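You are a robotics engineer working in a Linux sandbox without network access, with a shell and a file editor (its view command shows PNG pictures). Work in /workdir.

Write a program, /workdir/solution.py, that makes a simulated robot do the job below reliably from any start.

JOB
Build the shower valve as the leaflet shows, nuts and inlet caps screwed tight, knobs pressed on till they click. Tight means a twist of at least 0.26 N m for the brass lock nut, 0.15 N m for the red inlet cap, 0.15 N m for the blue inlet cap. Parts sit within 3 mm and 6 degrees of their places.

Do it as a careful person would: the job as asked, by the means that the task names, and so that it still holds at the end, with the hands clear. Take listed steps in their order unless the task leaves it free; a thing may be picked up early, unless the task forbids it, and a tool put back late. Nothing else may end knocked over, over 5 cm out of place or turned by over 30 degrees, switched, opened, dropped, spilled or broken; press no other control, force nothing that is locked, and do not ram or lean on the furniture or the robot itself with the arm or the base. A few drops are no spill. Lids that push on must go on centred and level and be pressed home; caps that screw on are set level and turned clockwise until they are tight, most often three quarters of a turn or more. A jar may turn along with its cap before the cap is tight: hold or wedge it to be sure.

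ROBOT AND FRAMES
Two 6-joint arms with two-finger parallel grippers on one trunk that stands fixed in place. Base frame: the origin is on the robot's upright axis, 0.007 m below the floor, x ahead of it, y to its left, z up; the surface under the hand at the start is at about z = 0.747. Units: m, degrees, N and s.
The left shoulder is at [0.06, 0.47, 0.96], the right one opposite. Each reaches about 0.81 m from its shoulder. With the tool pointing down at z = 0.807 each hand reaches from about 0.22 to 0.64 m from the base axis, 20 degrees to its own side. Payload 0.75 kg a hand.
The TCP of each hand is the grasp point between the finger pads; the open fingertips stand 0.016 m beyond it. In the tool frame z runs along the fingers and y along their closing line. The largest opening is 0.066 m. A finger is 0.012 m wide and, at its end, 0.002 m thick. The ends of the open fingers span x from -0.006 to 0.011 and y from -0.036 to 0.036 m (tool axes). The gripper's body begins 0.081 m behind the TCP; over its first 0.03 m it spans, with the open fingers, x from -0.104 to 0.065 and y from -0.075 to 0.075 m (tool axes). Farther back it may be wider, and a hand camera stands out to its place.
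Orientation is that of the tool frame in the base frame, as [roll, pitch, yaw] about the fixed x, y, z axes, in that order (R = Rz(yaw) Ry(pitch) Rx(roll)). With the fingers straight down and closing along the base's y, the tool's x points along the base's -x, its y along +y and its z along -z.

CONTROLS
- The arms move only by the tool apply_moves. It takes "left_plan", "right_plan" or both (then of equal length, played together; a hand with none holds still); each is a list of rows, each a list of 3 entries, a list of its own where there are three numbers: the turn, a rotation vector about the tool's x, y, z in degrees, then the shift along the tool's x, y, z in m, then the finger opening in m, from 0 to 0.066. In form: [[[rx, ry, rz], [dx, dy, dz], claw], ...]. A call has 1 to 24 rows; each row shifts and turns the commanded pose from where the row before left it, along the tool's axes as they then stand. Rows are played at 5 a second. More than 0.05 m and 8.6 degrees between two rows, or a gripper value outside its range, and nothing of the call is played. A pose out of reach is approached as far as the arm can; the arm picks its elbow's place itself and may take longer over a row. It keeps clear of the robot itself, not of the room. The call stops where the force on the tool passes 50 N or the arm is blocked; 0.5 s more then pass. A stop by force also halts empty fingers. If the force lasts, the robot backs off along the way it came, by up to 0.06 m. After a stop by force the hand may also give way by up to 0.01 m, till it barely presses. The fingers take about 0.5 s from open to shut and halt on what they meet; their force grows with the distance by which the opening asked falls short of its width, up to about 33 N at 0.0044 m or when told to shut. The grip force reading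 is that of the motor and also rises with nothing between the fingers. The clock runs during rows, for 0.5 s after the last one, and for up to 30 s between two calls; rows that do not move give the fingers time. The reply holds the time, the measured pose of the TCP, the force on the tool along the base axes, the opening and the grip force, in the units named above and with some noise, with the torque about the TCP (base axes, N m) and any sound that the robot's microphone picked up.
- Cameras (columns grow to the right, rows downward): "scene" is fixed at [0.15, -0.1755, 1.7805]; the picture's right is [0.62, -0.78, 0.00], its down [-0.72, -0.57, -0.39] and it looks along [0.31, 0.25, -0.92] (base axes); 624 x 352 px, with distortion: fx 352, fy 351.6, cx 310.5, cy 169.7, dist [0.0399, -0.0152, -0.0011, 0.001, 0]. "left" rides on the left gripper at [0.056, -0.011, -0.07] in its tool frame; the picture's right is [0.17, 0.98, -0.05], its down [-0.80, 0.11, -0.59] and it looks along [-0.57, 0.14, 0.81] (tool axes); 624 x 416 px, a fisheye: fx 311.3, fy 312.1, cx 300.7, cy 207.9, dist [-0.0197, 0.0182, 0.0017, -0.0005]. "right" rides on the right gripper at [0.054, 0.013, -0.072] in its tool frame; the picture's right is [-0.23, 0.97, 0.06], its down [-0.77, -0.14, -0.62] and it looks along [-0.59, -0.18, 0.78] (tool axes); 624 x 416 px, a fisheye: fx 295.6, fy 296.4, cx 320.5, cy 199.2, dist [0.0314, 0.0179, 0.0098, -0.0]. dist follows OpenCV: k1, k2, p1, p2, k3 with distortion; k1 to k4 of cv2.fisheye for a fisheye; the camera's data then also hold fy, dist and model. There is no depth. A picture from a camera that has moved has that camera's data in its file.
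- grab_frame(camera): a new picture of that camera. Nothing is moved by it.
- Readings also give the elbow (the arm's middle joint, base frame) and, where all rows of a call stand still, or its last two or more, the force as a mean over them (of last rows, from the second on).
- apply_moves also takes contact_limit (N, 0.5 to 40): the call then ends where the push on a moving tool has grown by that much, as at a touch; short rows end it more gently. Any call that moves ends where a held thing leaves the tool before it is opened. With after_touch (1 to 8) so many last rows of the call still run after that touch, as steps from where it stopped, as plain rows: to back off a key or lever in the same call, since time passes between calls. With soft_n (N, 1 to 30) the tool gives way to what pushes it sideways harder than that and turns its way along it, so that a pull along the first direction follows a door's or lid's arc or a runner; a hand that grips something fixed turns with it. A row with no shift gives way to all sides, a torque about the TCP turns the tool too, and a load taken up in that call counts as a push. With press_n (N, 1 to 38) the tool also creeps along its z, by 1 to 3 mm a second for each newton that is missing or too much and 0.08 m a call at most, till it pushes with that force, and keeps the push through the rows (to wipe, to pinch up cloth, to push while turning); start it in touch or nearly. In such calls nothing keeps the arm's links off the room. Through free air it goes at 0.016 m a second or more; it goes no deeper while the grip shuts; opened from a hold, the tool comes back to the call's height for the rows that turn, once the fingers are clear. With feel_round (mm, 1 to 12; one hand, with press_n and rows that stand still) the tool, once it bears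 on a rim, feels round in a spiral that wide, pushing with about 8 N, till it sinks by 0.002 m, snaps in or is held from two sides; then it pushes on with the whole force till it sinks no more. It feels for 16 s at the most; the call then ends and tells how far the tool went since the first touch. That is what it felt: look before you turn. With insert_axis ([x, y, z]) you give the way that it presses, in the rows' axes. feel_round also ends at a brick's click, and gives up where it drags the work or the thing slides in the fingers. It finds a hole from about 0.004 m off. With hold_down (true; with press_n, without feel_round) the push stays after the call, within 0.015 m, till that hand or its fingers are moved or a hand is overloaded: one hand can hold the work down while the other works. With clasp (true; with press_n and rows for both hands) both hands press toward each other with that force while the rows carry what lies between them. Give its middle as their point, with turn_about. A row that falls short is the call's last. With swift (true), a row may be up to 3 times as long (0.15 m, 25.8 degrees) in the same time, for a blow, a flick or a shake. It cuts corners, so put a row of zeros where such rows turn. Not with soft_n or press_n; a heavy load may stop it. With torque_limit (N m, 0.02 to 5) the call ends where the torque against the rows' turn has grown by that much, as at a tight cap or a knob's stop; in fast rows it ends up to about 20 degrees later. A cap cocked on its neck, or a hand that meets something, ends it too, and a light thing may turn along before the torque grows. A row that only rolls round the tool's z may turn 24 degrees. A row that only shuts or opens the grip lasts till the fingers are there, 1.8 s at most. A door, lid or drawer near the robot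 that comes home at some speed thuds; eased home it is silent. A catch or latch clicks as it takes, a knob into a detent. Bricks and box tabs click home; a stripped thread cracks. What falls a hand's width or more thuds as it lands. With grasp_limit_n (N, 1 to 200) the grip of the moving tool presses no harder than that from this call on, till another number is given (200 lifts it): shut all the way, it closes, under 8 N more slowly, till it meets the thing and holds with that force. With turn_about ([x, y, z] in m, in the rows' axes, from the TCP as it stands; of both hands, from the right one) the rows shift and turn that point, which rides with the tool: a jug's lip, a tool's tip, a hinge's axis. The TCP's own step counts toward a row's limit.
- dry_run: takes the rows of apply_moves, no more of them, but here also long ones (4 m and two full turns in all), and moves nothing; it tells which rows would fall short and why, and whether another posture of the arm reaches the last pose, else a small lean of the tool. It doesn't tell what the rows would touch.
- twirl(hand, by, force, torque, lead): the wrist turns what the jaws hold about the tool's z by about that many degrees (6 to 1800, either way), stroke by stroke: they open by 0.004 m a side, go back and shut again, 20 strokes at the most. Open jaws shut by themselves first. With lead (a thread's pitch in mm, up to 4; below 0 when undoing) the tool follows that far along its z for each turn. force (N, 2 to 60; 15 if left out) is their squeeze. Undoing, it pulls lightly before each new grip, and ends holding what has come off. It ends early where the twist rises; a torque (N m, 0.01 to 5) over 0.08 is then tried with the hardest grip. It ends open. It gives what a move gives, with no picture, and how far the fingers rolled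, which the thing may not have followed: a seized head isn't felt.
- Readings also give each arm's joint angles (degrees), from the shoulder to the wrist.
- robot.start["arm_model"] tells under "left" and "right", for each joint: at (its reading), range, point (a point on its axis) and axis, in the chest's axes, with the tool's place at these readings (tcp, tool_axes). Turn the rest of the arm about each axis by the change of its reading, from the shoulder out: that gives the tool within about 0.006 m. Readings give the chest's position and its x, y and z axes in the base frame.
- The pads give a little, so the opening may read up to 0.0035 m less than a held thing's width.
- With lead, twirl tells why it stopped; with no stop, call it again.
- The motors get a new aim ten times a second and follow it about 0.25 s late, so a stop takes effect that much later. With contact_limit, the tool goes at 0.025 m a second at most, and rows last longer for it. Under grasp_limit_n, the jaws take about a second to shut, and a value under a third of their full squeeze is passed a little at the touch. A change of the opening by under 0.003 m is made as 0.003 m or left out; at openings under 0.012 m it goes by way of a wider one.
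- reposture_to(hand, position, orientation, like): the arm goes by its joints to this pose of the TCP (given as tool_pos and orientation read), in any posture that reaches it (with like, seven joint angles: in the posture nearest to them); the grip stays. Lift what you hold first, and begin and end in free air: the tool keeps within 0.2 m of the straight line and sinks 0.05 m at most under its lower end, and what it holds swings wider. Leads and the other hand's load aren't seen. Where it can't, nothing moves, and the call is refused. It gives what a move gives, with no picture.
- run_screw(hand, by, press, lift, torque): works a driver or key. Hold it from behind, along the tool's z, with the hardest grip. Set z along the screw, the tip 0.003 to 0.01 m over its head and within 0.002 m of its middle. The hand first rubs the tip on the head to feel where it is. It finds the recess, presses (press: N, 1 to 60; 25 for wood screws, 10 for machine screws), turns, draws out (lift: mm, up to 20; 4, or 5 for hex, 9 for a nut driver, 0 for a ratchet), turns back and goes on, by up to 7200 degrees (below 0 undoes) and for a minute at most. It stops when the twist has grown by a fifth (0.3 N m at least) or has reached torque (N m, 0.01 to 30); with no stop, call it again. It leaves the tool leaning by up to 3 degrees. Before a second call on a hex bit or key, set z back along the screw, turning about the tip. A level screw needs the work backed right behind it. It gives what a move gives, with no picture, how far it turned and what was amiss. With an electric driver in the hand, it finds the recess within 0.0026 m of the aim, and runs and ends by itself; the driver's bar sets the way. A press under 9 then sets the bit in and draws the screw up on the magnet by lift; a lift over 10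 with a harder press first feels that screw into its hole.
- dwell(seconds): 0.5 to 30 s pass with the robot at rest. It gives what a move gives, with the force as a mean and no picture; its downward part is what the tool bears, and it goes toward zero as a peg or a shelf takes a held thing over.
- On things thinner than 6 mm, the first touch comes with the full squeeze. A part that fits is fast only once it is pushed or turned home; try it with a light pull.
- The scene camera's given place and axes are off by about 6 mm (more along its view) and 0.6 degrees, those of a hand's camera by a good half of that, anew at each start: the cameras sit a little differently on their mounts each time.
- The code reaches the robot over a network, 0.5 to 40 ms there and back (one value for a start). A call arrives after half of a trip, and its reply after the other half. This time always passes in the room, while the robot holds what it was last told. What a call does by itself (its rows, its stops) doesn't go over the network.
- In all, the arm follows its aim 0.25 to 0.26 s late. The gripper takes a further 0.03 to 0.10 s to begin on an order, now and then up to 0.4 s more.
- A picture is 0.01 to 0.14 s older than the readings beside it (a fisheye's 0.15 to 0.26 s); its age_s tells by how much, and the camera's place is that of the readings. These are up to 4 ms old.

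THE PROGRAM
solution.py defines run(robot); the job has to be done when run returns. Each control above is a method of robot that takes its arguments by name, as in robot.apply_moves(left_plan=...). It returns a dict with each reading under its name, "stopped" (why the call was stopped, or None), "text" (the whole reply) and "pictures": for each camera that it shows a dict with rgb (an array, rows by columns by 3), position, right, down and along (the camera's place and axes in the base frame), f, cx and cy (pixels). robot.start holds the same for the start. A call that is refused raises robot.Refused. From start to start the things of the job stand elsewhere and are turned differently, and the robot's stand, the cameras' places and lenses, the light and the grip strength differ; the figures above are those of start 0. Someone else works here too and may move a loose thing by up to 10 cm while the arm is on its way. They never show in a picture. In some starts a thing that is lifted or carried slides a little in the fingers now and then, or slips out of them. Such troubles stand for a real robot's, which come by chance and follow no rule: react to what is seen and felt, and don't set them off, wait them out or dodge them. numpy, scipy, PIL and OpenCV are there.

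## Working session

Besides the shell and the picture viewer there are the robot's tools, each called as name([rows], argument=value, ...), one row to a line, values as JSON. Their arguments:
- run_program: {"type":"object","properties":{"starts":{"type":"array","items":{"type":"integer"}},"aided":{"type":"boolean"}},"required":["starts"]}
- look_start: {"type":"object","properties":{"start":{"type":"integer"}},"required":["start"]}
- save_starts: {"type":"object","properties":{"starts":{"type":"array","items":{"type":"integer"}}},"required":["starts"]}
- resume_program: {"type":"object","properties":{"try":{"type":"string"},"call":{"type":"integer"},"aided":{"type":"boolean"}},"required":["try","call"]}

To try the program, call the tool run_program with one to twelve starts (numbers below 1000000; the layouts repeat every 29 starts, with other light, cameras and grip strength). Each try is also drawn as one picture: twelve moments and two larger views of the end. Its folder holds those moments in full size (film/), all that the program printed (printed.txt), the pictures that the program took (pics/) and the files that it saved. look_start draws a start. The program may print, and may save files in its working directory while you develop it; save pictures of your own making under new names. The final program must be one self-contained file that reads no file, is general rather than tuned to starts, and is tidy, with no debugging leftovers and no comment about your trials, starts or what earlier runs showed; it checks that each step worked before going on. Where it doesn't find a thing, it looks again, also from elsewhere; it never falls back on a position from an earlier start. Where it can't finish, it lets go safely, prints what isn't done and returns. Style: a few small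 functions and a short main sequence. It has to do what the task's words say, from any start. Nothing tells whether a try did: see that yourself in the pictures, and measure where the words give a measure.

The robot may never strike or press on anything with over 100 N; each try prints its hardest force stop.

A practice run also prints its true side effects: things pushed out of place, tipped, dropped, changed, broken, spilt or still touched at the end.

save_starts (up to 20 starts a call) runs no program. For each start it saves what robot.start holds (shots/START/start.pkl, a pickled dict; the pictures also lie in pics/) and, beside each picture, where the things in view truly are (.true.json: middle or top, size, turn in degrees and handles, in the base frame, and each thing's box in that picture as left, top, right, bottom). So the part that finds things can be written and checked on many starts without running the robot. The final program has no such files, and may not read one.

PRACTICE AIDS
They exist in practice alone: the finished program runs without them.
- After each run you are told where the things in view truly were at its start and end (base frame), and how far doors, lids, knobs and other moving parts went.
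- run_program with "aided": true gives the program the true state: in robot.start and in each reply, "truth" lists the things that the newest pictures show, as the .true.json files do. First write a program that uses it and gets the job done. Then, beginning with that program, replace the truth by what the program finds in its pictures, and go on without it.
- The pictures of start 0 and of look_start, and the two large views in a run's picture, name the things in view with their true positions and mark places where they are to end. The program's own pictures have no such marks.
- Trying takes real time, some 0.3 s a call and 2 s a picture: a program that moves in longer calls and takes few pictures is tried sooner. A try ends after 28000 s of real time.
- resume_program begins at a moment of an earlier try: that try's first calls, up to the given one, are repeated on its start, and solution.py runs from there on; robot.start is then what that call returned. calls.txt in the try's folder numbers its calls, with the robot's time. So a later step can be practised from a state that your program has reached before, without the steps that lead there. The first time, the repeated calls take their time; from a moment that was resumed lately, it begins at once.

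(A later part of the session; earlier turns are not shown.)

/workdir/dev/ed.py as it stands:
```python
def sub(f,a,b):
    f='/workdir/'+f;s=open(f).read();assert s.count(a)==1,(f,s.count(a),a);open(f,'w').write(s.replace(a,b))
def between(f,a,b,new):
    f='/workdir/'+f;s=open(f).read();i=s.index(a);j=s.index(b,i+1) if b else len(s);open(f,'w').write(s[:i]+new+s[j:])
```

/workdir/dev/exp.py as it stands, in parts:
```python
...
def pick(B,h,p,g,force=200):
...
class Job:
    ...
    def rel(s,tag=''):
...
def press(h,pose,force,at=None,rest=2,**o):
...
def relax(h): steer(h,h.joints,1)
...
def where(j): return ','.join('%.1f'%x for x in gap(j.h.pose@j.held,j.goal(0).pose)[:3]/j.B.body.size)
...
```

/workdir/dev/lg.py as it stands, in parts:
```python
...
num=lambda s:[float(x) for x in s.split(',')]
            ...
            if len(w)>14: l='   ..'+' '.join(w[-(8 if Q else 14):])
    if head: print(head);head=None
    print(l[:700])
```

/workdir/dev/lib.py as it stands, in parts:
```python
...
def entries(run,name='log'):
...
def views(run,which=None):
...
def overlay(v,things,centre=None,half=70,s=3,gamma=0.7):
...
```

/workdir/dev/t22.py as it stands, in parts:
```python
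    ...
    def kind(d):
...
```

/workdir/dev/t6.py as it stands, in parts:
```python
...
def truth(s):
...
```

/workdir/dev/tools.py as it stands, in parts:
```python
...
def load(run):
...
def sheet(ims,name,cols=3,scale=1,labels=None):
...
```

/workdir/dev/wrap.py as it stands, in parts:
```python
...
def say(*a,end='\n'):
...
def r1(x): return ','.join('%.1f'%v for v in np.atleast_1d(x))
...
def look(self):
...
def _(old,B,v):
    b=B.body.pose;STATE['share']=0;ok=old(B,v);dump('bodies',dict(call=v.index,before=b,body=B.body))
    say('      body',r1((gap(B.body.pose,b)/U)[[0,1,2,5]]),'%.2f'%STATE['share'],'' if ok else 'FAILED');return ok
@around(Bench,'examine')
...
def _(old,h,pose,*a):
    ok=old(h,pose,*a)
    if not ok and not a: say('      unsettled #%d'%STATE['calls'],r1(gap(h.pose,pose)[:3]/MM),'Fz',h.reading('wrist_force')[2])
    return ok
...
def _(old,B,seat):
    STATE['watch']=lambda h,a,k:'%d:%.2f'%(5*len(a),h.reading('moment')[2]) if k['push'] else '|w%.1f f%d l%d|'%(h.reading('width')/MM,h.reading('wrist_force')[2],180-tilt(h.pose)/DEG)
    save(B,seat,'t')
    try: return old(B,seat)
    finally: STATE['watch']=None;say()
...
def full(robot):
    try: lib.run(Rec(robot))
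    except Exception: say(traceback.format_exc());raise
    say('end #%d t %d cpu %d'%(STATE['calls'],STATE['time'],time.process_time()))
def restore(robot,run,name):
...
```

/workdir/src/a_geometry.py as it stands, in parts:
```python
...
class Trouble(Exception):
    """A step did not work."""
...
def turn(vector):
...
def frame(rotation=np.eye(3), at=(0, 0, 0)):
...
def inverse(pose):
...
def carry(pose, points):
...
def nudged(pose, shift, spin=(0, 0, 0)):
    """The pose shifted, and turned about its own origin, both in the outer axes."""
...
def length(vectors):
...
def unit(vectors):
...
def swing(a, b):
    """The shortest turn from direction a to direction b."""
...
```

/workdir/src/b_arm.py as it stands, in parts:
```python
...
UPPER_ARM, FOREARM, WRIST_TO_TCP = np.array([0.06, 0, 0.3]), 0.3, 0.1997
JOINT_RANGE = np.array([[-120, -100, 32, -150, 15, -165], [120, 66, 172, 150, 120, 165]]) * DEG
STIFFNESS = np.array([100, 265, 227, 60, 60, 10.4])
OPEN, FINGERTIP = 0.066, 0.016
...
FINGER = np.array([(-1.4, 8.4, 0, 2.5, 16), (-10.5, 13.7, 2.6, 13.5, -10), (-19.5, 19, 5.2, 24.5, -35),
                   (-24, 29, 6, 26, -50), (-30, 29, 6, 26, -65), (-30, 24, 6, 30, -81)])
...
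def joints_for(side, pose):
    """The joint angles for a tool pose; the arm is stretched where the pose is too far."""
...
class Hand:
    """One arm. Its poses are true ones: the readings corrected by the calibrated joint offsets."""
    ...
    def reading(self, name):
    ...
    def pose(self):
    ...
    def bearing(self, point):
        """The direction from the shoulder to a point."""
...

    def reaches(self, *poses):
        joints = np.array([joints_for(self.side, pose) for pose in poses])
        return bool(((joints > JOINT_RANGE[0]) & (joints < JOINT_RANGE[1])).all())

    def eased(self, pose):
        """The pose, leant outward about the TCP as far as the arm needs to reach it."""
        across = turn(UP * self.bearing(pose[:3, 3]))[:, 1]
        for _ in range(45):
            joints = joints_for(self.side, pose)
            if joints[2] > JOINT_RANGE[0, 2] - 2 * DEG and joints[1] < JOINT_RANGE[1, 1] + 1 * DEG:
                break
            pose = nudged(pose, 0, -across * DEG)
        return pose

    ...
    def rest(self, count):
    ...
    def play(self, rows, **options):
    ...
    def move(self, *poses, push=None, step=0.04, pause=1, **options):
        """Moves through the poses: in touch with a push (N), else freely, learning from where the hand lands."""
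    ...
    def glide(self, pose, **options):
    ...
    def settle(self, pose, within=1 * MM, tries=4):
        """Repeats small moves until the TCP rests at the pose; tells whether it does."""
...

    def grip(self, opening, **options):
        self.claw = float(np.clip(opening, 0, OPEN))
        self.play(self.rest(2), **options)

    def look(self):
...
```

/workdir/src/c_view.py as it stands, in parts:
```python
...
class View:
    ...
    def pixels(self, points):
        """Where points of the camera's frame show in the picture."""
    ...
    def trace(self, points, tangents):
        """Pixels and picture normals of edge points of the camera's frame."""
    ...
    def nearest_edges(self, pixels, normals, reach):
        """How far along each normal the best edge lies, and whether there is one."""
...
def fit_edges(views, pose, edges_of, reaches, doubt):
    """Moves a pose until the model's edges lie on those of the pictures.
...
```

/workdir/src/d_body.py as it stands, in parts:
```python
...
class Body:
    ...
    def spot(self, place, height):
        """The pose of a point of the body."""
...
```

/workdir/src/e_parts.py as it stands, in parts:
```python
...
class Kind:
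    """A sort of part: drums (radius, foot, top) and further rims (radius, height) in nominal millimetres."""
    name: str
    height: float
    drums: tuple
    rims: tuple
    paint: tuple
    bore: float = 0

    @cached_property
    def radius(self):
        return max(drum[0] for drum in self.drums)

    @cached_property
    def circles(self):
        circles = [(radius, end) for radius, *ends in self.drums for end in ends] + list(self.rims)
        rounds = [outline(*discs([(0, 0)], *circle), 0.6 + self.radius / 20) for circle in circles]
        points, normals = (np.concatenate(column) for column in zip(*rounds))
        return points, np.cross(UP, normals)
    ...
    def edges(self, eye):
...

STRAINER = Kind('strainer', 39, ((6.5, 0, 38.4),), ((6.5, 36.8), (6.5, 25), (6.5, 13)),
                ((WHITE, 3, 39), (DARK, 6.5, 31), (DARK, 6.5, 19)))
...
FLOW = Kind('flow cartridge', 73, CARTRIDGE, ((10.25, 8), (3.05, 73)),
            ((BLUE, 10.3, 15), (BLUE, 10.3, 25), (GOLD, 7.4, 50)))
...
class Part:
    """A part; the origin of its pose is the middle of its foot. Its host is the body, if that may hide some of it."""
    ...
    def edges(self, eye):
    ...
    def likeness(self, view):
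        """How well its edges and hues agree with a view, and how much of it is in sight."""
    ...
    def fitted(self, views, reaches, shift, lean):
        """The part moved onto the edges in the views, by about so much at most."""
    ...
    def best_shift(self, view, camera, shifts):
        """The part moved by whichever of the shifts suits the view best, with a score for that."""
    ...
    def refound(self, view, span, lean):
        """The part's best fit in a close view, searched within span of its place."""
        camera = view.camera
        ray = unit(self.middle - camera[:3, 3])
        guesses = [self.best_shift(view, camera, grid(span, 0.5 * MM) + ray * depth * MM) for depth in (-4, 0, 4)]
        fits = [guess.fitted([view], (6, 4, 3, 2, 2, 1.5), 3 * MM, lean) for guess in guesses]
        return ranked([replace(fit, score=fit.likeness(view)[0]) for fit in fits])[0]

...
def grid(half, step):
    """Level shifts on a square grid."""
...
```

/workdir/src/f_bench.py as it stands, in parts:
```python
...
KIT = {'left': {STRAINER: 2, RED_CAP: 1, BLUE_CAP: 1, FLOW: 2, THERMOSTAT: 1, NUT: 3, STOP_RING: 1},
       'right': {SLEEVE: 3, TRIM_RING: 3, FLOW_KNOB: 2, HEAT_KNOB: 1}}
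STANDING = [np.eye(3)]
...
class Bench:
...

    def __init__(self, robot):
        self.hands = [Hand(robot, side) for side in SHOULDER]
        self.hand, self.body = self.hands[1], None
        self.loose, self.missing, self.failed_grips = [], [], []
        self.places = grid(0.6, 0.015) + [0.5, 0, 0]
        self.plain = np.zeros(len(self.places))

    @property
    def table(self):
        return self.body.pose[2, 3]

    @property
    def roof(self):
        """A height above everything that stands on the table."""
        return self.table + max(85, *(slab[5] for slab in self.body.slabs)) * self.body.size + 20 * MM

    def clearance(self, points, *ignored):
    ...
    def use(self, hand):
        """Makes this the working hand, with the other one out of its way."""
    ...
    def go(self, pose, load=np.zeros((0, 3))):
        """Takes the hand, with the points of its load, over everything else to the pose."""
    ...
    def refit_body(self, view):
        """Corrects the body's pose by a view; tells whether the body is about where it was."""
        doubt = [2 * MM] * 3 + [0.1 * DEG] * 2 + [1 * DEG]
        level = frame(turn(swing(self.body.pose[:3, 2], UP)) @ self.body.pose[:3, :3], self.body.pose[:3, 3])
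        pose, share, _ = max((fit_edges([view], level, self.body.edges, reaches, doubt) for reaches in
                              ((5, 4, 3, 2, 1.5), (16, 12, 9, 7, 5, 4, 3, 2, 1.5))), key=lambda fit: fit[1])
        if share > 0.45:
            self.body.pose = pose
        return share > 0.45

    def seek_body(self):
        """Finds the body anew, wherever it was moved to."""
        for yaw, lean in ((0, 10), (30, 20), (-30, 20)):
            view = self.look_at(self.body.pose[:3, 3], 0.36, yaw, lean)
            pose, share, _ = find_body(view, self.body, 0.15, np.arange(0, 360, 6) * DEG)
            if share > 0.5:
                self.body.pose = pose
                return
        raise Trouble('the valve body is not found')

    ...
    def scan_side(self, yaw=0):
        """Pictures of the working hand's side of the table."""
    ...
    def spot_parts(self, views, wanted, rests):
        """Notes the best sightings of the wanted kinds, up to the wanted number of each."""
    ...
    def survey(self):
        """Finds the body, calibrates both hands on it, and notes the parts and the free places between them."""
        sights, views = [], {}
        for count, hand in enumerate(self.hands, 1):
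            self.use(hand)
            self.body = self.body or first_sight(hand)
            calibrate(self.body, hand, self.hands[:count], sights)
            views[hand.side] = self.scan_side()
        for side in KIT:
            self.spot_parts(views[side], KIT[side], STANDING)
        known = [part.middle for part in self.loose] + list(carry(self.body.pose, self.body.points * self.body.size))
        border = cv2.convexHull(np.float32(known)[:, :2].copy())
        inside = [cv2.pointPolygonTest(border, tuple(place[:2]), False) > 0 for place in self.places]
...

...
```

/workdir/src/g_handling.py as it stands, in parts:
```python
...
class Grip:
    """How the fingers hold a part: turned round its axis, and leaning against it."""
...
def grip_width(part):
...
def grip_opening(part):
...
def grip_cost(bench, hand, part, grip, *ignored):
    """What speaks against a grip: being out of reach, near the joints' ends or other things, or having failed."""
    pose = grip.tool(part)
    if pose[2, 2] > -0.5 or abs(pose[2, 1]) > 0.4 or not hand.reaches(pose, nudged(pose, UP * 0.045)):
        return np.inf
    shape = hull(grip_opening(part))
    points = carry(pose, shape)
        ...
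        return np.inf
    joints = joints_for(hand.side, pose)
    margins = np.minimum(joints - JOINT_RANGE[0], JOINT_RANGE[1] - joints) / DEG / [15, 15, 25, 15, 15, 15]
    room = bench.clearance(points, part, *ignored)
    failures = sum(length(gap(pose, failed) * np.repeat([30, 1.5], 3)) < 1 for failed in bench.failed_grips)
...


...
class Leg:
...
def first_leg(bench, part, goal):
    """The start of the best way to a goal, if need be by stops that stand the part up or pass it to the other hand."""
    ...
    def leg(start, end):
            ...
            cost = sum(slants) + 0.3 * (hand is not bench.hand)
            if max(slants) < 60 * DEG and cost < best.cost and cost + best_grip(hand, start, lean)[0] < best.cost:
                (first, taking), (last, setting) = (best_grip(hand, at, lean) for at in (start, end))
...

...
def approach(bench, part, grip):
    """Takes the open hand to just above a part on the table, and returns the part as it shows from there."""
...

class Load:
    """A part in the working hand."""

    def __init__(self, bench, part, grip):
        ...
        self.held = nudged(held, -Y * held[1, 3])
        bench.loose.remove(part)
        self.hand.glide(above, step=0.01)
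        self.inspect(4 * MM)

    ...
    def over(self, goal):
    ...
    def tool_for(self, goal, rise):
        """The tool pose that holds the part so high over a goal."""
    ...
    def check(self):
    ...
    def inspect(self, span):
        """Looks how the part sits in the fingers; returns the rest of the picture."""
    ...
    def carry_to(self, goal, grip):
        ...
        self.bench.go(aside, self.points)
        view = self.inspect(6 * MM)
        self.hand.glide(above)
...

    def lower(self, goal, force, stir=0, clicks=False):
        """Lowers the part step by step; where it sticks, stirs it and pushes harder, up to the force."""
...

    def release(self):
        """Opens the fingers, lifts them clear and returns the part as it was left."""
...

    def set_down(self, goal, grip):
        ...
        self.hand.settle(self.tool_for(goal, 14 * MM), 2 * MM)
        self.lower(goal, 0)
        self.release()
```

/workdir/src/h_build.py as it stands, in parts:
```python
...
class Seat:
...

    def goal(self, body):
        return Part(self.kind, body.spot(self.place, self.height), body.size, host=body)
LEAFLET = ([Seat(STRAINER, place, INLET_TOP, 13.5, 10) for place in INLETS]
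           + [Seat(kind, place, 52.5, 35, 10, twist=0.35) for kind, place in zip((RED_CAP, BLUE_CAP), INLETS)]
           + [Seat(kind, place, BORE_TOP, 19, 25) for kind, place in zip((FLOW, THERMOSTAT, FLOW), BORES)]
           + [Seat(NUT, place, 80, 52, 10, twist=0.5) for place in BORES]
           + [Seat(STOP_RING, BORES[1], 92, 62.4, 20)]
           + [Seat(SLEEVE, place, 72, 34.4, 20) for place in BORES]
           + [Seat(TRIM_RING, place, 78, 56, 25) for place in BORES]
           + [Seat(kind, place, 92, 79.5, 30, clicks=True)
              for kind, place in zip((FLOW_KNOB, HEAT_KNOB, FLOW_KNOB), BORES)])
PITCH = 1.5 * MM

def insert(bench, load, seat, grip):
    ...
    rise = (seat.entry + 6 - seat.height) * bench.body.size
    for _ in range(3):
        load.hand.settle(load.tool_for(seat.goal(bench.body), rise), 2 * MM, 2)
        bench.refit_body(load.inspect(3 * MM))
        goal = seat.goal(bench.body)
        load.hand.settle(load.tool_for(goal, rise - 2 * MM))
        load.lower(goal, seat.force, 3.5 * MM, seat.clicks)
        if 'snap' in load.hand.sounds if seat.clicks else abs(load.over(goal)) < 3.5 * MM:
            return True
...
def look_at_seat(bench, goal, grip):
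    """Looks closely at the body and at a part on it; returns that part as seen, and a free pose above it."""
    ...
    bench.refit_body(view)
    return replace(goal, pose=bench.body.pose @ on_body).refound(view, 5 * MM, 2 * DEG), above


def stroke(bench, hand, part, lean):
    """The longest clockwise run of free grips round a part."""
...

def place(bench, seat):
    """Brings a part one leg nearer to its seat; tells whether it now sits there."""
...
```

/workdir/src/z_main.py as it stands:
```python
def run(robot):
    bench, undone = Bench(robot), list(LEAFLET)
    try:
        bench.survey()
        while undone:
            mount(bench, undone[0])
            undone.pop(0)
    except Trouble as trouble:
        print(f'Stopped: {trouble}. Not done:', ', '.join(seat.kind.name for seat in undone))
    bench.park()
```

```bash
cd /workdir/dev; python - <<'E'
from lib import *
from t6 import truth
st=pickle.load(open('/workdir/shots/0/start.pkl','rb'))
m=st['arm_model']['left']
print({k:m[k] for k in m if k in('at','range')})
h=type('R',(),dict(start=st))();H=Hand(h,'left');print(H.joints/DEG)
print([l for l in st['text'].split('\n') if 'allow' in l])
for s in range(29):
    T=truth(s);o=[]
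    for t in T:
        if 'body' in t['name']: continue
        d=min(length((np.array(t['centre'])-sh)[:2]) for sh in SHOULDER.values())
        if d>0.685: o.append('%s %.3f'%(t['name'][:6],d))
    b=[t for t in T if 'body' in t['name']][0];k=b['size'][0]/220
    P=frame(turn(UP*b['yaw']*DEG),[*b['centre'][:2],b['foot_top_z'][0]])
    Hh=carry(P,np.c_[np.array(BORES+INLETS),np.zeros(5)]*k)
    dl,dr=(length((Hh-sh)[:,:2]) for sh in SHOULDER.values())
    print(s,'L %.2f R %.2f best %.2f'%(dl.max(),dr[:3].max(),np.minimum(dl,dr).max()),*o)
for z in (0.75,0.79,0.81):
  for lim in ((66,32),(72,25),(78,20)):
    best=max((0.06*np.cos(a)+0.3*np.sin(a)+0.3*np.sin(a+b)+np.sqrt(0.213**2-dz**2),a/DEG,b/DEG,np.arccos(dz/0.213)/DEG) for a in np.arange(40,lim[0]+.1,.5)*DEG for b in np.arange(lim[1],70,.5)*DEG for dz in [0.96+0.3*np.cos(a)-0.06*np.sin(a)+0.3*np.cos(a+b)-z] if abs(dz)<0.213)
    print(z,lim,np.round(best,3))
E
```

```text
{'at': [38.62, -0.36, 0.0, 83.67, 0.1, 97.3, 38.51], 'range': [[-175.0, 175.0], [-104.0, 70.0], [0.0, 0.0], [2.0, 178.0], [-175.0, 175.0], [-105.0, 126.0], [-175.0, 175.0]]}
[-38.64  -0.45  83.77  -0.08  97.26 -38.55]
[]
0 L 0.60 R 0.68 best 0.60
1 L 0.70 R 0.68 best 0.67 thermo 0.698 flow c 0.699
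2 L 0.61 R 0.69 best 0.61
3 L 0.59 R 0.70 best 0.59
4 L 0.58 R 0.65 best 0.58
5 L 0.71 R 0.71 best 0.68 thermo 0.712
6 L 0.65 R 0.62 best 0.61
7 L 0.75 R 0.70 best 0.70 thermo 0.715 flow c 0.713
8 L 0.63 R 0.67 best 0.61
9 L 0.69 R 0.55 best 0.55
10 L 0.68 R 0.64 best 0.62 flow c 0.751
11 L 0.68 R 0.57 best 0.57
12 L 0.68 R 0.66 best 0.66
13 L 0.60 R 0.70 best 0.59
14 L 0.62 R 0.59 best 0.59
15 L 0.51 R 0.68 best 0.51
16 L 0.57 R 0.75 best 0.57 chrome 0.724
17 L 0.60 R 0.68 best 0.60
18 L 0.56 R 0.64 best 0.54
19 L 0.61 R 0.73 best 0.61 flow c 0.724
20 L 0.59 R 0.73 best 0.59
21 L 0.72 R 0.63 best 0.63 chrome 0.686
22 L 0.53 R 0.76 best 0.53 chrome 0.723 chrome 0.726
23 L 0.67 R 0.68 best 0.60 chrome 0.710
24 L 0.66 R 0.75 best 0.66 flow c 0.721
25 L 0.70 R 0.72 best 0.70 thermo 0.704
26 L 0.60 R 0.70 best 0.60
27 L 0.67 R 0.66 best 0.66 chrome 0.710
28 L 0.69 R 0.63 best 0.59
0.75 (66, 32) [ 0.73 66.   56.5  57.  ]
0.75 (72, 25) [ 0.75 72.   46.5  61.24]
0.75 (78, 20) [ 0.77 78.   36.5  65.22]
0.79 (66, 32) [ 0.75 66.   51.5  62.4 ]
0.79 (72, 25) [ 0.77 72.   41.5  66.18]
0.79 (78, 20) [ 0.79 78.   32.   70.51]
0.81 (66, 32) [ 0.76 66.   49.   64.88]
0.81 (72, 25) [ 0.78 72.   39.   68.48]
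0.81 (78, 20) [ 0.8  78.   29.5  72.66]
```

```bash
cd /workdir/dev; cat t22.py | head -40; python - <<'E'
from lib import *
ims=[]
for run in ('029_start0','029_start10','029_start22'):
    F=[f for f in entries(run,'fits') if f['fit'].kind.name=='strainer' and f['who'] in('approach','inspect')][:2]
    for f in F:
        v=views(run,[f['call']])[0]
        ims.append(overlay(v,[f['fit']],half=60,s=4,gamma=0.6)[:,110:-110])
sheet(ims,'a',cols=6)
E
```

```text
from exp import *
size=pickle.load(open('/workdir/tmp/cal0.pkl','rb'))['body'][1]
F=list(entries('026_start0','fits'));V=views('026_start0');ims=[]
def bundle(k,obs,size=size):
    nd=3*len(k.drums);n=len(obs)
    def kind(d):
        rims=tuple(map(tuple,d[nd:].reshape(-1,2)))
        return replace(k,drums=tuple(map(tuple,d[:nd].reshape(-1,3))),rims=rims,bore=max(rims[-1][0],rims[0][0]) if k.bore else 0)
    d0=np.r_[np.ravel(k.drums),np.ravel(k.rims)].astype(float);d=d0.copy();P=np.array([carry(p,UP*k.height/2*size)-UP*k.height/2*size for v,p in obs])
    for reach in (4,3,3,2,2,1.5,1.5):
        kk=kind(d);rows=[];rhs=[]
        for i,(v,_) in enumerate(obs):
            part=Part(kk,frame(at=P[i]),size);cam=v.camera;rel=inverse(cam)@part.pose;pts,tg=part.edges(inverse(rel)[:3,3])
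            seen=carry(rel,pts);px,nm=v.trace(seen,tg@rel[:3,:3].T);m,f=v.nearest_edges(px,nm,reach)
            S=((v.pixels(seen+0.1*MM*cam[:3,None,:3])-px)*nm).sum(-1).T/0.1;q=pts/size;r=length(q[:,:2]);Sr=(S[:,:2]*unit(q[:,:2])).sum(1)
            A=np.zeros((len(q),len(d)+3*n+3));A[:,len(d)+3*i:len(d)+3*i+3]=S
            for j,(rad,ft,tp) in enumerate(kk.drums):
                on=(abs(r-rad)<1e-6)&((abs(tg[:,2])>0.5)|(abs(q[:,2]-ft)<1e-6)|(abs(q[:,2]-tp)<1e-6));A[:,3*j]=Sr*on;A[:,3*j+1]=S[:,2]*on*(abs(q[:,2]-ft)<1e-6);A[:,3*j+2]=S[:,2]*on*(abs(q[:,2]-tp)<1e-6)
            for j,(rad,z) in enumerate(kk.rims):
                on=(abs(r-rad)<1e-6)&(abs(q[:,2]-z)<1e-6);A[:,nd+2*j]=Sr*on;A[:,nd+2*j+1]=S[:,2]*on
            w=f/np.sqrt(1+(m/(reach/2.5))**2)/1.0;rows.append(A*w[:,None]);rhs.append(m*w)
            A=np.zeros((3,A.shape[1]));A[:,len(d)+3*i:len(d)+3*i+3]=np.eye(3);A[:,-3:]=-np.eye(3);rows.append(A/0.3);rhs.append(-(P[i]-P.mean(0))/MM/0.3)
        rows.append(np.eye(len(d),A.shape[1])/3);rhs.append((d0-d)/3)
        x=np.linalg.lstsq(np.concatenate(rows),np.concatenate(rhs),rcond=None)[0];d=d+x[:len(d)];P=P+x[len(d):-3].reshape(-1,3)*MM
    print(k.name,d[:nd].round(1),d[nd:].round(1),P.mean(0)/MM,P.std(0)/MM)
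    return kind(d),P
if __name__=='__main__':
  K=dict(KINDS)
  K['trim ring']=replace(TRIM_RING,rims=((20.5,9),(20.5,0)),bore=20.5)
  K['lock nut']=replace(NUT,rims=((7.8,15),))
  K['blue cap']=replace(BLUE_CAP,drums=((13.1,-1.5,20.6),))
  K['strainer']=replace(STRAINER,drums=((6.4,-1,38.6),),rims=((6.4,36.5),))
  K['flow cartridge']=replace(FLOW,rims=((10.2,8.5),(3.1,73)))
  K['thermostat cartridge']=replace(THERMOSTAT,rims=((3.1,73),))
  for n,k in K.items():
    obs=[(V[i],p) for i,m,p in F if m==n]
    if not obs: continue
    k,P=bundle(k,obs);h=int(40+k.radius*1.2+k.height*0.45);ims.append(overlay(obs[2][0],[Part(k,frame(at=P[2]),size)],half=h,s=150/h))
  sheet(ims,'a',cols=5)
```

View /workdir/tmp/a.png

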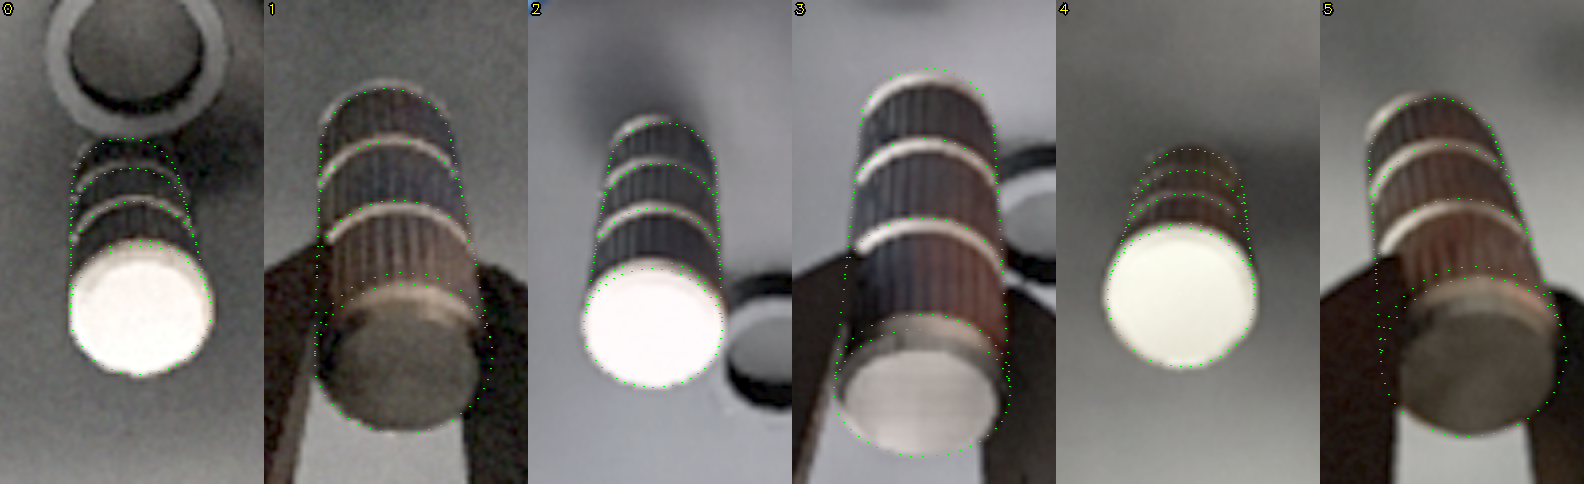

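```bash
cd /workdir/dev; sed -i 's/^from exp import \*/from lib import */' t22.py; cat > t24.py <<'E'
from lib import *
def shape(d): return replace(STRAINER,drums=((d[0],d[1],d[2]),),rims=tuple((d[0],z) for z in d[3:9])+((d[9],39),))
def frombundle(obs,d,free):
    d=np.array(d,float);P=[p for v,p in obs]
    for reach in (2,2,1.5,1.5,1.5,1.5):
        rows=[];rhs=[];n=len(obs)
        for i,(v,_) in enumerate(obs):
            part=P[i]=replace(P[i],kind=shape(d));cam=v.camera;rel=inverse(cam)@part.pose;pts,tg=part.edges(inverse(rel)[:3,3])
            seen=carry(rel,pts);px,nm=v.trace(seen,tg@rel[:3,:3].T);m,f=v.nearest_edges(px,nm,reach)
            S=((v.pixels(seen+0.1*MM*cam[:3,None,:3])-px)*nm).sum(-1).T/0.1@part.pose[:3,:3];q=pts/part.size;r=length(q[:,:2]);Sr=(S[:,:2]*unit(q[:,:2])).sum(1)
            A=np.zeros((len(q),10+5*n));A[:,10+5*i:15+5*i]=np.c_[S,np.cross(q,S)[:,:2]*DEG];top=abs(r-d[9])<1e-6
            A[:,0]=Sr*~top;A[:,9]=Sr*top
            for j in range(1,9): A[:,j]=S[:,2]*(abs(q[:,2]-d[j])<1e-6)
            w=f/np.sqrt(1+(m/(reach/2.5))**2);rows.append(A*w[:,None]);rhs.append(m*w)
        rows.append(np.diag(np.r_[np.where(free,0.3,1e3),np.ones(5*n)*0.2]));rhs.append(np.zeros(10+5*n))
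        x=np.linalg.lstsq(np.concatenate(rows),np.concatenate(rhs),rcond=None)[0];d=d+x[:10]
        P=[replace(p,pose=p.pose@frame(turn(np.r_[y[3:],0]*DEG),y[:3]*MM)) for p,y in zip(P,x[10:].reshape(-1,5))]
    return d
F=[(views(run,[f['call']])[0],f) for run in ('029_start0','029_start10','029_start22') for f in entries(run,'fits') if f['fit'].kind.name=='strainer' and f['who'] in('approach','inspect') and f['call']<230]
d=[6.4,0,38.3,2,12,14,24,26,36,5.7]
for it in range(3):
    obs=[(v,replace(f['fit'],kind=shape(d)).refound(v,3*MM,3*DEG)) for v,f in F]
    d=frombundle(obs,d,np.arange(10)!=1);print(d)
for v,f in F:
    p=replace(f['guess'],kind=shape(d)).refound(v,f['span'],(3 if f['who']=='inspect' else 1)*DEG);T=inverse(v.tool) if f['who']=='inspect' else frame()
    print(f['call'],f['who'][:4],carry(T,f['fit'].at(0))/MM,round(f['fit'].score,2),carry(T,p.at(0))/MM,round(p.score,2))
E
python t24.py
```

```text
[ 6.9   0.   37.95  2.28 11.98 14.13 23.96 25.71 36.02  5.98]
[ 6.93  0.   37.93  2.4  12.02 14.16 23.95 25.75 36.02  5.98]
[ 6.93  0.   37.94  2.4  12.02 14.16 23.96 25.75 36.03  5.98]
134 appr [490.28 364.99 756.96] 0.82 [491.03 364.84 754.05] 0.8
142 insp [ 4.65 -0.46 43.51] 0.68 [ 3.36 -0.24 49.3 ] 0.59
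145 insp [ 5.99 -0.86 43.11] 0.64 [ 3.36 -0.21 49.21] 0.63
149 insp [ 5.46 -0.74 45.15] 0.64 [ 3.37 -0.19 49.14] 0.58
181 appr [470.99 262.04 755.91] 0.9 [471.19 261.63 753.69] 0.89
187 insp [12.01  0.08 44.08] 0.71 [12.19 -0.11 46.19] 0.64
190 insp [11.95 -0.14 43.74] 0.65 [12.19  0.01 46.11] 0.65
194 insp [12.05  0.05 43.56] 0.67 [12.2   0.06 46.16] 0.62
135 appr [475.8  314.96 759.17] 0.89 [476.72 314.52 755.43] 0.87
144 insp [ 8.96 -0.53 45.9 ] 0.72 [ 6.74  0.13 50.61] 0.65
147 insp [ 8.69 -0.34 46.78] 0.7 [ 6.71  0.22 50.79] 0.62
151 insp [ 8.85 -0.49 45.92] 0.66 [ 6.77  0.14 50.51] 0.61
187 appr [514.65 108.19 748.19] 0.81 [514.71 107.74 746.57] 0.85
194 insp [16.91 -0.53 43.44] 0.75 [15.07  0.12 47.71] 0.67
197 insp [17.   -0.41 42.95] 0.68 [15.48  0.09 46.53] 0.6
201 insp [17.94 -0.71 38.64] 0.66 [15.44  0.15 46.78] 0.61
225 insp [16.97 -0.06 40.93] 0.7 [15.15  0.57 45.55] 0.62
134 appr [302.35 398.06 760.61] 0.74 [303.36 397.95 756.52] 0.71
140 insp [ 4.63  0.05 47.27] 0.71 [ 3.39  0.29 52.97] 0.64
143 insp [ 4.87 -0.17 46.09] 0.64 [ 3.84  0.02 51.02] 0.56
147 insp [ 4.86 -0.1  45.49] 0.6 [ 4.04  0.21 50.45] 0.58
179 appr [344.87 520.65 760.85] 0.77 [346.45 521.24 757.01] 0.69
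185 insp [ 3.45 -0.7  49.05] 0.7 [ 1.16  0.25 53.13] 0.62
188 insp [ 2.44 -0.09 47.33] 0.66 [ 1.91 -0.01 50.46] 0.55
193 insp [ 1.6  -0.03 49.08] 0.72 [ 1.26  0.28 52.42] 0.61
```

```bash
cd /workdir/dev; python - <<'E'
from lib import *
from t6 import truth
import collections
D=collections.defaultdict(list)
for s in range(29):
    T=truth(s);b=[t for t in T if 'body' in t['name']][0];k=b['size'][0]/220
    for t in T: D[t['name']].append(np.r_[np.array(t['size'])/k,np.diff(t['foot_top_z'])/k])
for n,v in D.items(): print(n,len(v),np.median(v,0))
E
```

```text
shower valve body 29 [220.   140.    55.98  55.9 ]
flow cartridge 58 [20.62 20.62 73.01 73.18]
chrome sleeve 87 [45.45 45.45 43.82 43.8 ]
trim ring 87 [54.   54.    9.09  9.13]
thermostat cartridge 29 [20.62 20.62 73.01 73.01]
temperature stop ring 29 [25.73 25.73 10.   10.21]
inlet strainer 58 [12.73 12.73 39.09 39.18]
brass lock nut 58 [33.22 33.22 15.   15.09]
flow knob 29 [41.31 41.31 26.04 26.04]
```

```bash
cd /workdir/dev; python - <<'E'
from ed import *
sub('src/b_arm.py',"[[-120, -100, 32, -150, 15, -165], [120, 66, 172, 150, 120, 165]]","[[-120, -100, 30, -150, 8, -165], [120, 69.5, 172, 150, 120, 165]]")
sub('src/b_arm.py',"""    def reaches(self, *poses):
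        joints = np.array([joints_for(self.side, pose) for pose in poses])
        return bool(((joints > JOINT_RANGE[0]) & (joints < JOINT_RANGE[1])).all())
""","""    def margins(self, pose):
        \"\"\"How many degrees each joint stays from the ends of its range at a pose.\"\"\"
        joints = joints_for(self.side, pose) - self.offsets
        return np.minimum(joints - JOINT_RANGE[0], JOINT_RANGE[1] - joints) / DEG

    def reaches(self, pose):
        return (self.margins(pose) > [0, 3, 2, 0, 7, 0]).all()
""")
sub('src/b_arm.py',"""            joints = joints_for(self.side, pose)
            if joints[2] > JOINT_RANGE[0, 2] - 2 * DEG and joints[1] < JOINT_RANGE[1, 1] + 1 * DEG:
                break
""","""            _, lift, bend, _, wrist, _ = self.margins(pose)
            if bend > -2 or wrist < 0:
                break
""")
sub('src/b_arm.py',"_, lift, bend, _, wrist, _ = self.margins(pose)","bend, wrist = self.margins(pose)[[2, 4]]")
sub('src/b_arm.py',"""    def grip(self, opening, **options):
        self.claw = float(np.clip(opening, 0, OPEN))
        self.play(self.rest(2), **options)
""","""    def relax(self):
        \"\"\"Stops pressing on whatever the hand touches.\"\"\"
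        self.senses = np.zeros(6)
        self.move(self.pose, push=0, step=6 * MM)

    def grip(self, opening):
        self.claw = opening
        self.play(self.rest(2))
""")
sub('src/e_parts.py',"""((6.5, 0, 38.4),), ((6.5, 36.8), (6.5, 25), (6.5, 13)),""","""((6.7, 0.5, 37.3),),
                ((6.7, 2.8), (6.7, 12.2), (6.7, 14.2), (6.7, 23.7), (6.7, 25.5), (6.7, 35.4), (5.8, 38.3)),""")
between('src/e_parts.py',"        guesses = [self.best_shift(view, camera, grid(span","    @cached_property\n    def posts",'''        guesses = [self.best_shift(view, camera, grid(span, 0.5 * MM) + ray * depth)
                   for depth in np.arange(-span, span + MM, 4 * MM)]
        fits = [guess.fitted([view], (6, 4, 3, 2, 2, 1.5), 3 * MM, lean) for guess in guesses]
        fits = [replace(fit, score=fit.likeness(view)[0]) for fit in fits + [self.fitted([view], (2, 1.5), MM, lean)]]
        return max(fits, key=lambda fit: fit.score - min(0.06, 12 * length(fit.middle - self.middle)))

''')
between('src/f_bench.py',"        level = frame(turn(swing(self.body","    def seek_body",'''        level = nudged(self.body.pose, 0, swing(self.body.pose[:3, 2], UP))
        pivot, best, share = frame(at=view.tool[:3, 3]), level, 0
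        for yaw, reach in ((0, 5), (0, 16), (-4, 16), (4, 16), (-8, 16), (8, 16), (-12, 16)):
            guess = pivot @ frame(turn(UP * yaw * DEG)) @ inverse(pivot) @ level
            reaches = [each for each in (16, 12, 9, 7, 5, 4, 3, 2, 1.5) if each <= reach]
            fit = fit_edges([view], guess, self.body.edges, reaches, doubt)
            best, share = max((best, share), fit[:2], key=lambda pair: pair[1])
            if share > 0.65:
                break
        if share > 0.45:
            self.body.pose = best
        return share > 0.45

''')
sub('src/g_handling.py',"""    if pose[2, 2] > -0.5 or abs(pose[2, 1]) > 0.4 or not hand.reaches(pose, nudged(pose, UP * 0.045)):
        return np.inf
""","""    if pose[2, 2] > -0.42 or abs(pose[2, 1]) > 0.4:
        return np.inf
    margins = hand.margins(pose) / [15, 18, 27, 15, 22, 15]
    if margins.min() < 0 or hand.margins(nudged(pose, UP * 0.03)).min() < -2:
        return np.inf
""")
sub('src/g_handling.py',"""    joints = joints_for(hand.side, pose)
    margins = np.minimum(joints - JOINT_RANGE[0], JOINT_RANGE[1] - joints) / DEG / [15, 15, 25, 15, 15, 15]
""","""    joints = joints_for(hand.side, pose)
""")
sub('src/g_handling.py',"max(slants) < 60 * DEG","max(slants) < 66 * DEG")
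between('src/g_handling.py',"class Load:","    @property\n    def part",'''def pick(bench, part, grip):
    """Picks a part up."""
    hand, seen = bench.hand, approach(bench, part, grip)
    above, tool = hand.pose, grip.tool(seen)
    hand.settle(tool)
    hand.grip(0)
    if hand.reading('width') < 0.5 * grip_width(part):
        bench.failed_grips.append(tool)
        raise Trouble(f'the fingers have missed the {part.kind.name}')
    held = inverse(hand.pose) @ seen.pose
    held = nudged(held, 0, swing(held[:3, 2], held[:3, 2] * [1, 0, 1]))
    load = Load(bench, seen, grip, nudged(held, -Y * held[1, 3]))
    bench.loose.remove(part)
    hand.glide(above, step=0.01)
    load.inspect(4 * MM)
    return load


class Load:
    """A part in the working hand: where it was taken from, and its pose in the tool frame."""

    def __init__(self, bench, origin, grip, held):
        self.bench, self.hand, self.origin, self.grip, self.held = bench, bench.hand, origin, grip, held

''')
sub('src/g_handling.py',"view = self.inspect(6 * MM)","view = self.inspect(8 * MM)")
between('src/g_handling.py',"    def lower(","    def release",'''    def lower(self, goal, force, stir=0):
        """Lowers the part step by step; where it sticks, stirs it and pushes harder, up to the force or a click."""
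        push, self.hand.sounds = 0, ''
        while push <= force and self.over(goal) > -4 * MM and 'snap' not in self.hand.sounds:
            before = self.over(goal)
            pose = self.tool_for(goal, before - 5 * MM)
            radius = min(stir, 1 * MM + push * 0.15 * MM) * (push > 0 and before > 3 * MM)
            circle = [nudged(pose, radius * turn(UP * angle * DEG)[:, 0]) for angle in range(0, 361, 45) if radius]
            self.hand.move(*circle, pose, push=push, step=4 * MM, pause=2)
            self.check()
            if self.hand.reading('wrist_force')[2] > 40 or self.hand.reply['stopped']:
                break
            gain = before - self.over(goal)
            push = push + 5 if gain < 1.5 * MM else max(0, push - 5) if gain > 5 * MM else push
        self.hand.relax()

''')
sub('src/g_handling.py',"self.lower(goal, 0)","self.lower(replace(goal, pose=nudged(goal.pose, -UP * 6 * MM)), 0)")
between('src/h_build.py',"    def goal(self","LEAFLET",'''    def goal(self, body, sunk=0):
        return Part(self.kind, body.spot(self.place, self.height - sunk), body.size, host=body)


''')
sub('src/h_build.py',"52.5, 35, 10, twist=0.35","52.5, 36, 10, twist=0.15")
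sub('src/h_build.py',"80, 52, 10, twist=0.5","80, 51.5, 10, twist=0.26")
sub('src/h_build.py',"79.5, 30, clicks","79.5, 20, clicks")
sub('src/h_build.py',"PITCH = 1.5 * MM","PITCH = 1.5")
sub('src/h_build.py',"""    for _ in range(3):
        load.hand.settle(load.tool_for(seat.goal(bench.body), rise), 2 * MM, 2)
        bench.refit_body(load.inspect(3 * MM))""","""    for span in (4, 12, 12):
        load.hand.settle(load.tool_for(seat.goal(bench.body), rise + (span - 4) * MM), 2 * MM, 2)
        bench.refit_body(load.inspect(span * MM))""")
sub('src/h_build.py',"""3.5 * MM, seat.clicks)
        if 'snap' in load.hand.sounds if seat.clicks else abs(load.over(goal)) < 3.5 * MM:""","""3.5 * MM)
        if load.over(goal) < 4.5 * MM:""")
sub('src/h_build.py',"refound(view, 5 * MM, 2 * DEG)","refound(view, 8 * MM, 2 * DEG)")
between('src/h_build.py',"def stroke(","def place(",'''def press(bench, seat, grip):
    """Presses on a knob's top with the fingertips until it clicks."""
    hand, knob = bench.hand, seat.goal(bench.body)
    tool = grip.tool(knob)
    tip = np.array([np.clip(3.5 - 40 * tool[2, 0], *FINGER[0, :2]) * MM, 0, FINGERTIP])
    tool = nudged(tool, knob.at(knob.kind.height) - carry(tool, tip))
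    hand.claw = 0.014
    bench.go(nudged(tool, UP * 0.02))
    hand.settle(nudged(tool, UP * 0.009))
    Load(bench, knob, grip, inverse(tool) @ knob.pose).lower(knob, 35)
    hand.glide(nudged(tool, UP * 0.02), step=0.01)
    if 'snap' not in hand.sounds:
        raise Trouble(f'the {seat.kind.name} does not click')


def stroke(bench, hand, part, lean):
    """The longest clockwise run of free grips round a part, five degrees apart."""
    grips = [Grip(hand.bearing(part.middle) + yaw * DEG, lean) for yaw in range(150, -151, -5)]
    runs = itertools.groupby(grips, lambda grip: grip_cost(bench, hand, part, grip) < 1.6)
    return max((list(run) for free, run in runs if free), key=len, default=[])


def turning(bench, seat, grips):
    """Turns a part on and on, stroke by stroke, and tells the twist after each small step."""
    def poses(some):
        return [grip.tool(seat.goal(bench.body, min(5, PITCH * turned / 360))) for grip in some]

    hand, at, turned, snug = bench.hand, len(grips) // 2, 0, False
    _, above = look_at_seat(bench, seat.goal(bench.body), grips[at])
    hand.claw = opening = grip_opening(seat.goal(bench.body))
    hand.settle(above, 2 * MM, 2)
    hand.settle(*poses([grips[at]]), 2 * MM, 2)
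    while turned < 5 * 360:
        hand.move(*poses(grips[at::-1]))
        bench.refit_body(hand.look())
        hand.settle(*poses(grips[:1]))
        hand.grip(0)
        at = 0
        while at < len(grips) - 1:
            ahead = grips[at + 1:at + (2 if snug else 3)]
            at, turned = at + len(ahead), turned + 5 * len(ahead)
            hand.move(*poses(ahead), push=10 if snug else 3, pause=2)
            twist = hand.reading('moment')[2]
            snug = twist > 0.15
            if twist > 0.25:
                bench.refit_body(hand.look())
            yield twist * (abs(np.sin(grips[at].lean) * np.sin(grips[at].yaw - hand.bearing(hand.pose[:3, 3]))) < 0.13)
        hand.relax()
        hand.grip(opening)


def tighten(bench, seat):
    """Screws a part down until its twist is well over the one asked for, or has stayed over it for a while."""
    strokes = {(hand, lean): stroke(bench, hand, seat.goal(bench.body, 3), lean * DEG)
               for hand in bench.hands for lean in range(0, 56, 5)}
    hand, lean = max(strokes, key=lambda way: min(len(strokes[way]), 24) + 2 * (way[0] is bench.hand) - way[1] / 4)
    if len(strokes[hand, lean]) < 4:
        raise Trouble(f'there is no room to turn the {seat.kind.name}')
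    bench.use(hand)
    strained = 0
    for twist in turning(bench, seat, strokes[hand, lean]):
        strained += twist > seat.twist + 0.08
        if twist > seat.twist + 0.22 or strained > 6:
            break
    else:
        raise Trouble(f'the {seat.kind.name} does not get tight')
    hand.relax()
    hand.grip(grip_opening(seat.goal(bench.body)))
    hand.glide(nudged(hand.pose, UP * 0.05), step=0.01)


''')
sub('src/h_build.py',"""    bench.loose.remove(part)
    return True""","""    if seat.clicks and 'snap' not in bench.hand.sounds:
        press(bench, seat, leg.setting)
    bench.loose.remove(part)
    return True""")
sub('dev/wrap.py',"'%d:%.2f'%(5*len(a),h.reading('moment')[2])","'%d:%.2f'%((np.arctan2(-h.pose[0,1],h.pose[1,1])-h.bearing(h.pose[:3,3]))/DEG%360,h.reading('moment')[2])")
sub('dev/wrap.py',"    say('      body',","    if STATE.get('watch'): say('[b%s]'%r1((gap(B.body.pose,b)/U)[[0,1,5]]) if ok else '[bFAIL]',end=' ')\n    else: say('      body',")
sub('dev/wrap.py',"if not ok and not a:","if not ok and not a and not STATE.get('watch'):")
E
python - <<'E'
from wrap import *
lib.say=print
import wrap;wrap.say=print
n,B=pickle.load(open('/workdir/runs/029_start10/state4.pks','rb'))
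for p in B.loose:
    if p.kind==FLOW:
        try: first_leg_=lib.first_leg(B,p,LEAFLET[4].goal(B.body))
        except Trouble as e: print(e)
E
```

```text
  leg left cost 4.6 lean 52 yaws -10 40 dist 0.76 0.64  cpu 4.3
  leg left cost 1.1 lean 20 yaws 0 0 dist 0.63 0.64  cpu 0.2
```

```bash
cd /workdir/dev; python - <<'E'
from ed import *
sub('src/f_bench.py',"sights, views = [], {}","sights = []")
sub('src/f_bench.py',"""            views[hand.side] = self.scan_side()
        for side in KIT:
            self.spot_parts(views[side], KIT[side], STANDING)
""","""        for hand in self.hands[::-1]:
            self.use(hand)
            self.spot_parts(self.scan_side(), KIT[hand.side], STANDING)
""")
between('dev/lg.py',"        if re.match(r'\\d+:-?\\d\\.\\d\\d ',l+' ')","    if head:","""        if w[0][:2]=='[b':
            t=[float(x.split(':')[1]) for x in w if re.match(r'\\d+:',x)] or [0]
            b=[num(x[2:-1]) for x in w if re.match(r'\\[b-?\\d',x)] or [[0,0,0]]
            free=t[:-12] or [0]
            l='  n%d st%d %s free %.2f..%.2f body %s f%d '%(len(t),l.count('|w'),(re.findall(r' (l\\d+)\\|',l) or [''])[-1],min(free),max(free),[round(sum(c)) for c in zip(*b)],l.count('FAIL'))+' '.join('%.2f'%x for x in t[-7:])+(l[l.index('!'):] if '!' in l else '')
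            if Q and t[-1]>0.37 and max(free)<0.3 and abs(sum(x[2] for x in b))<3 and len(t)>80: continue
""")
sub('dev/wrap.py',"say('end #%d t %d cpu %d'%(STATE['calls'],STATE['time'],time.process_time()))","import resource;say('end #%d t %d cpu %d mem %d'%(STATE['calls'],STATE['time'],time.process_time(),resource.getrusage(0).ru_maxrss/1024))")
E
free -m | head -2
```

```text
               total        used        free      shared  buff/cache   available
Mem:            3984         349        3552          13         310        3635
```

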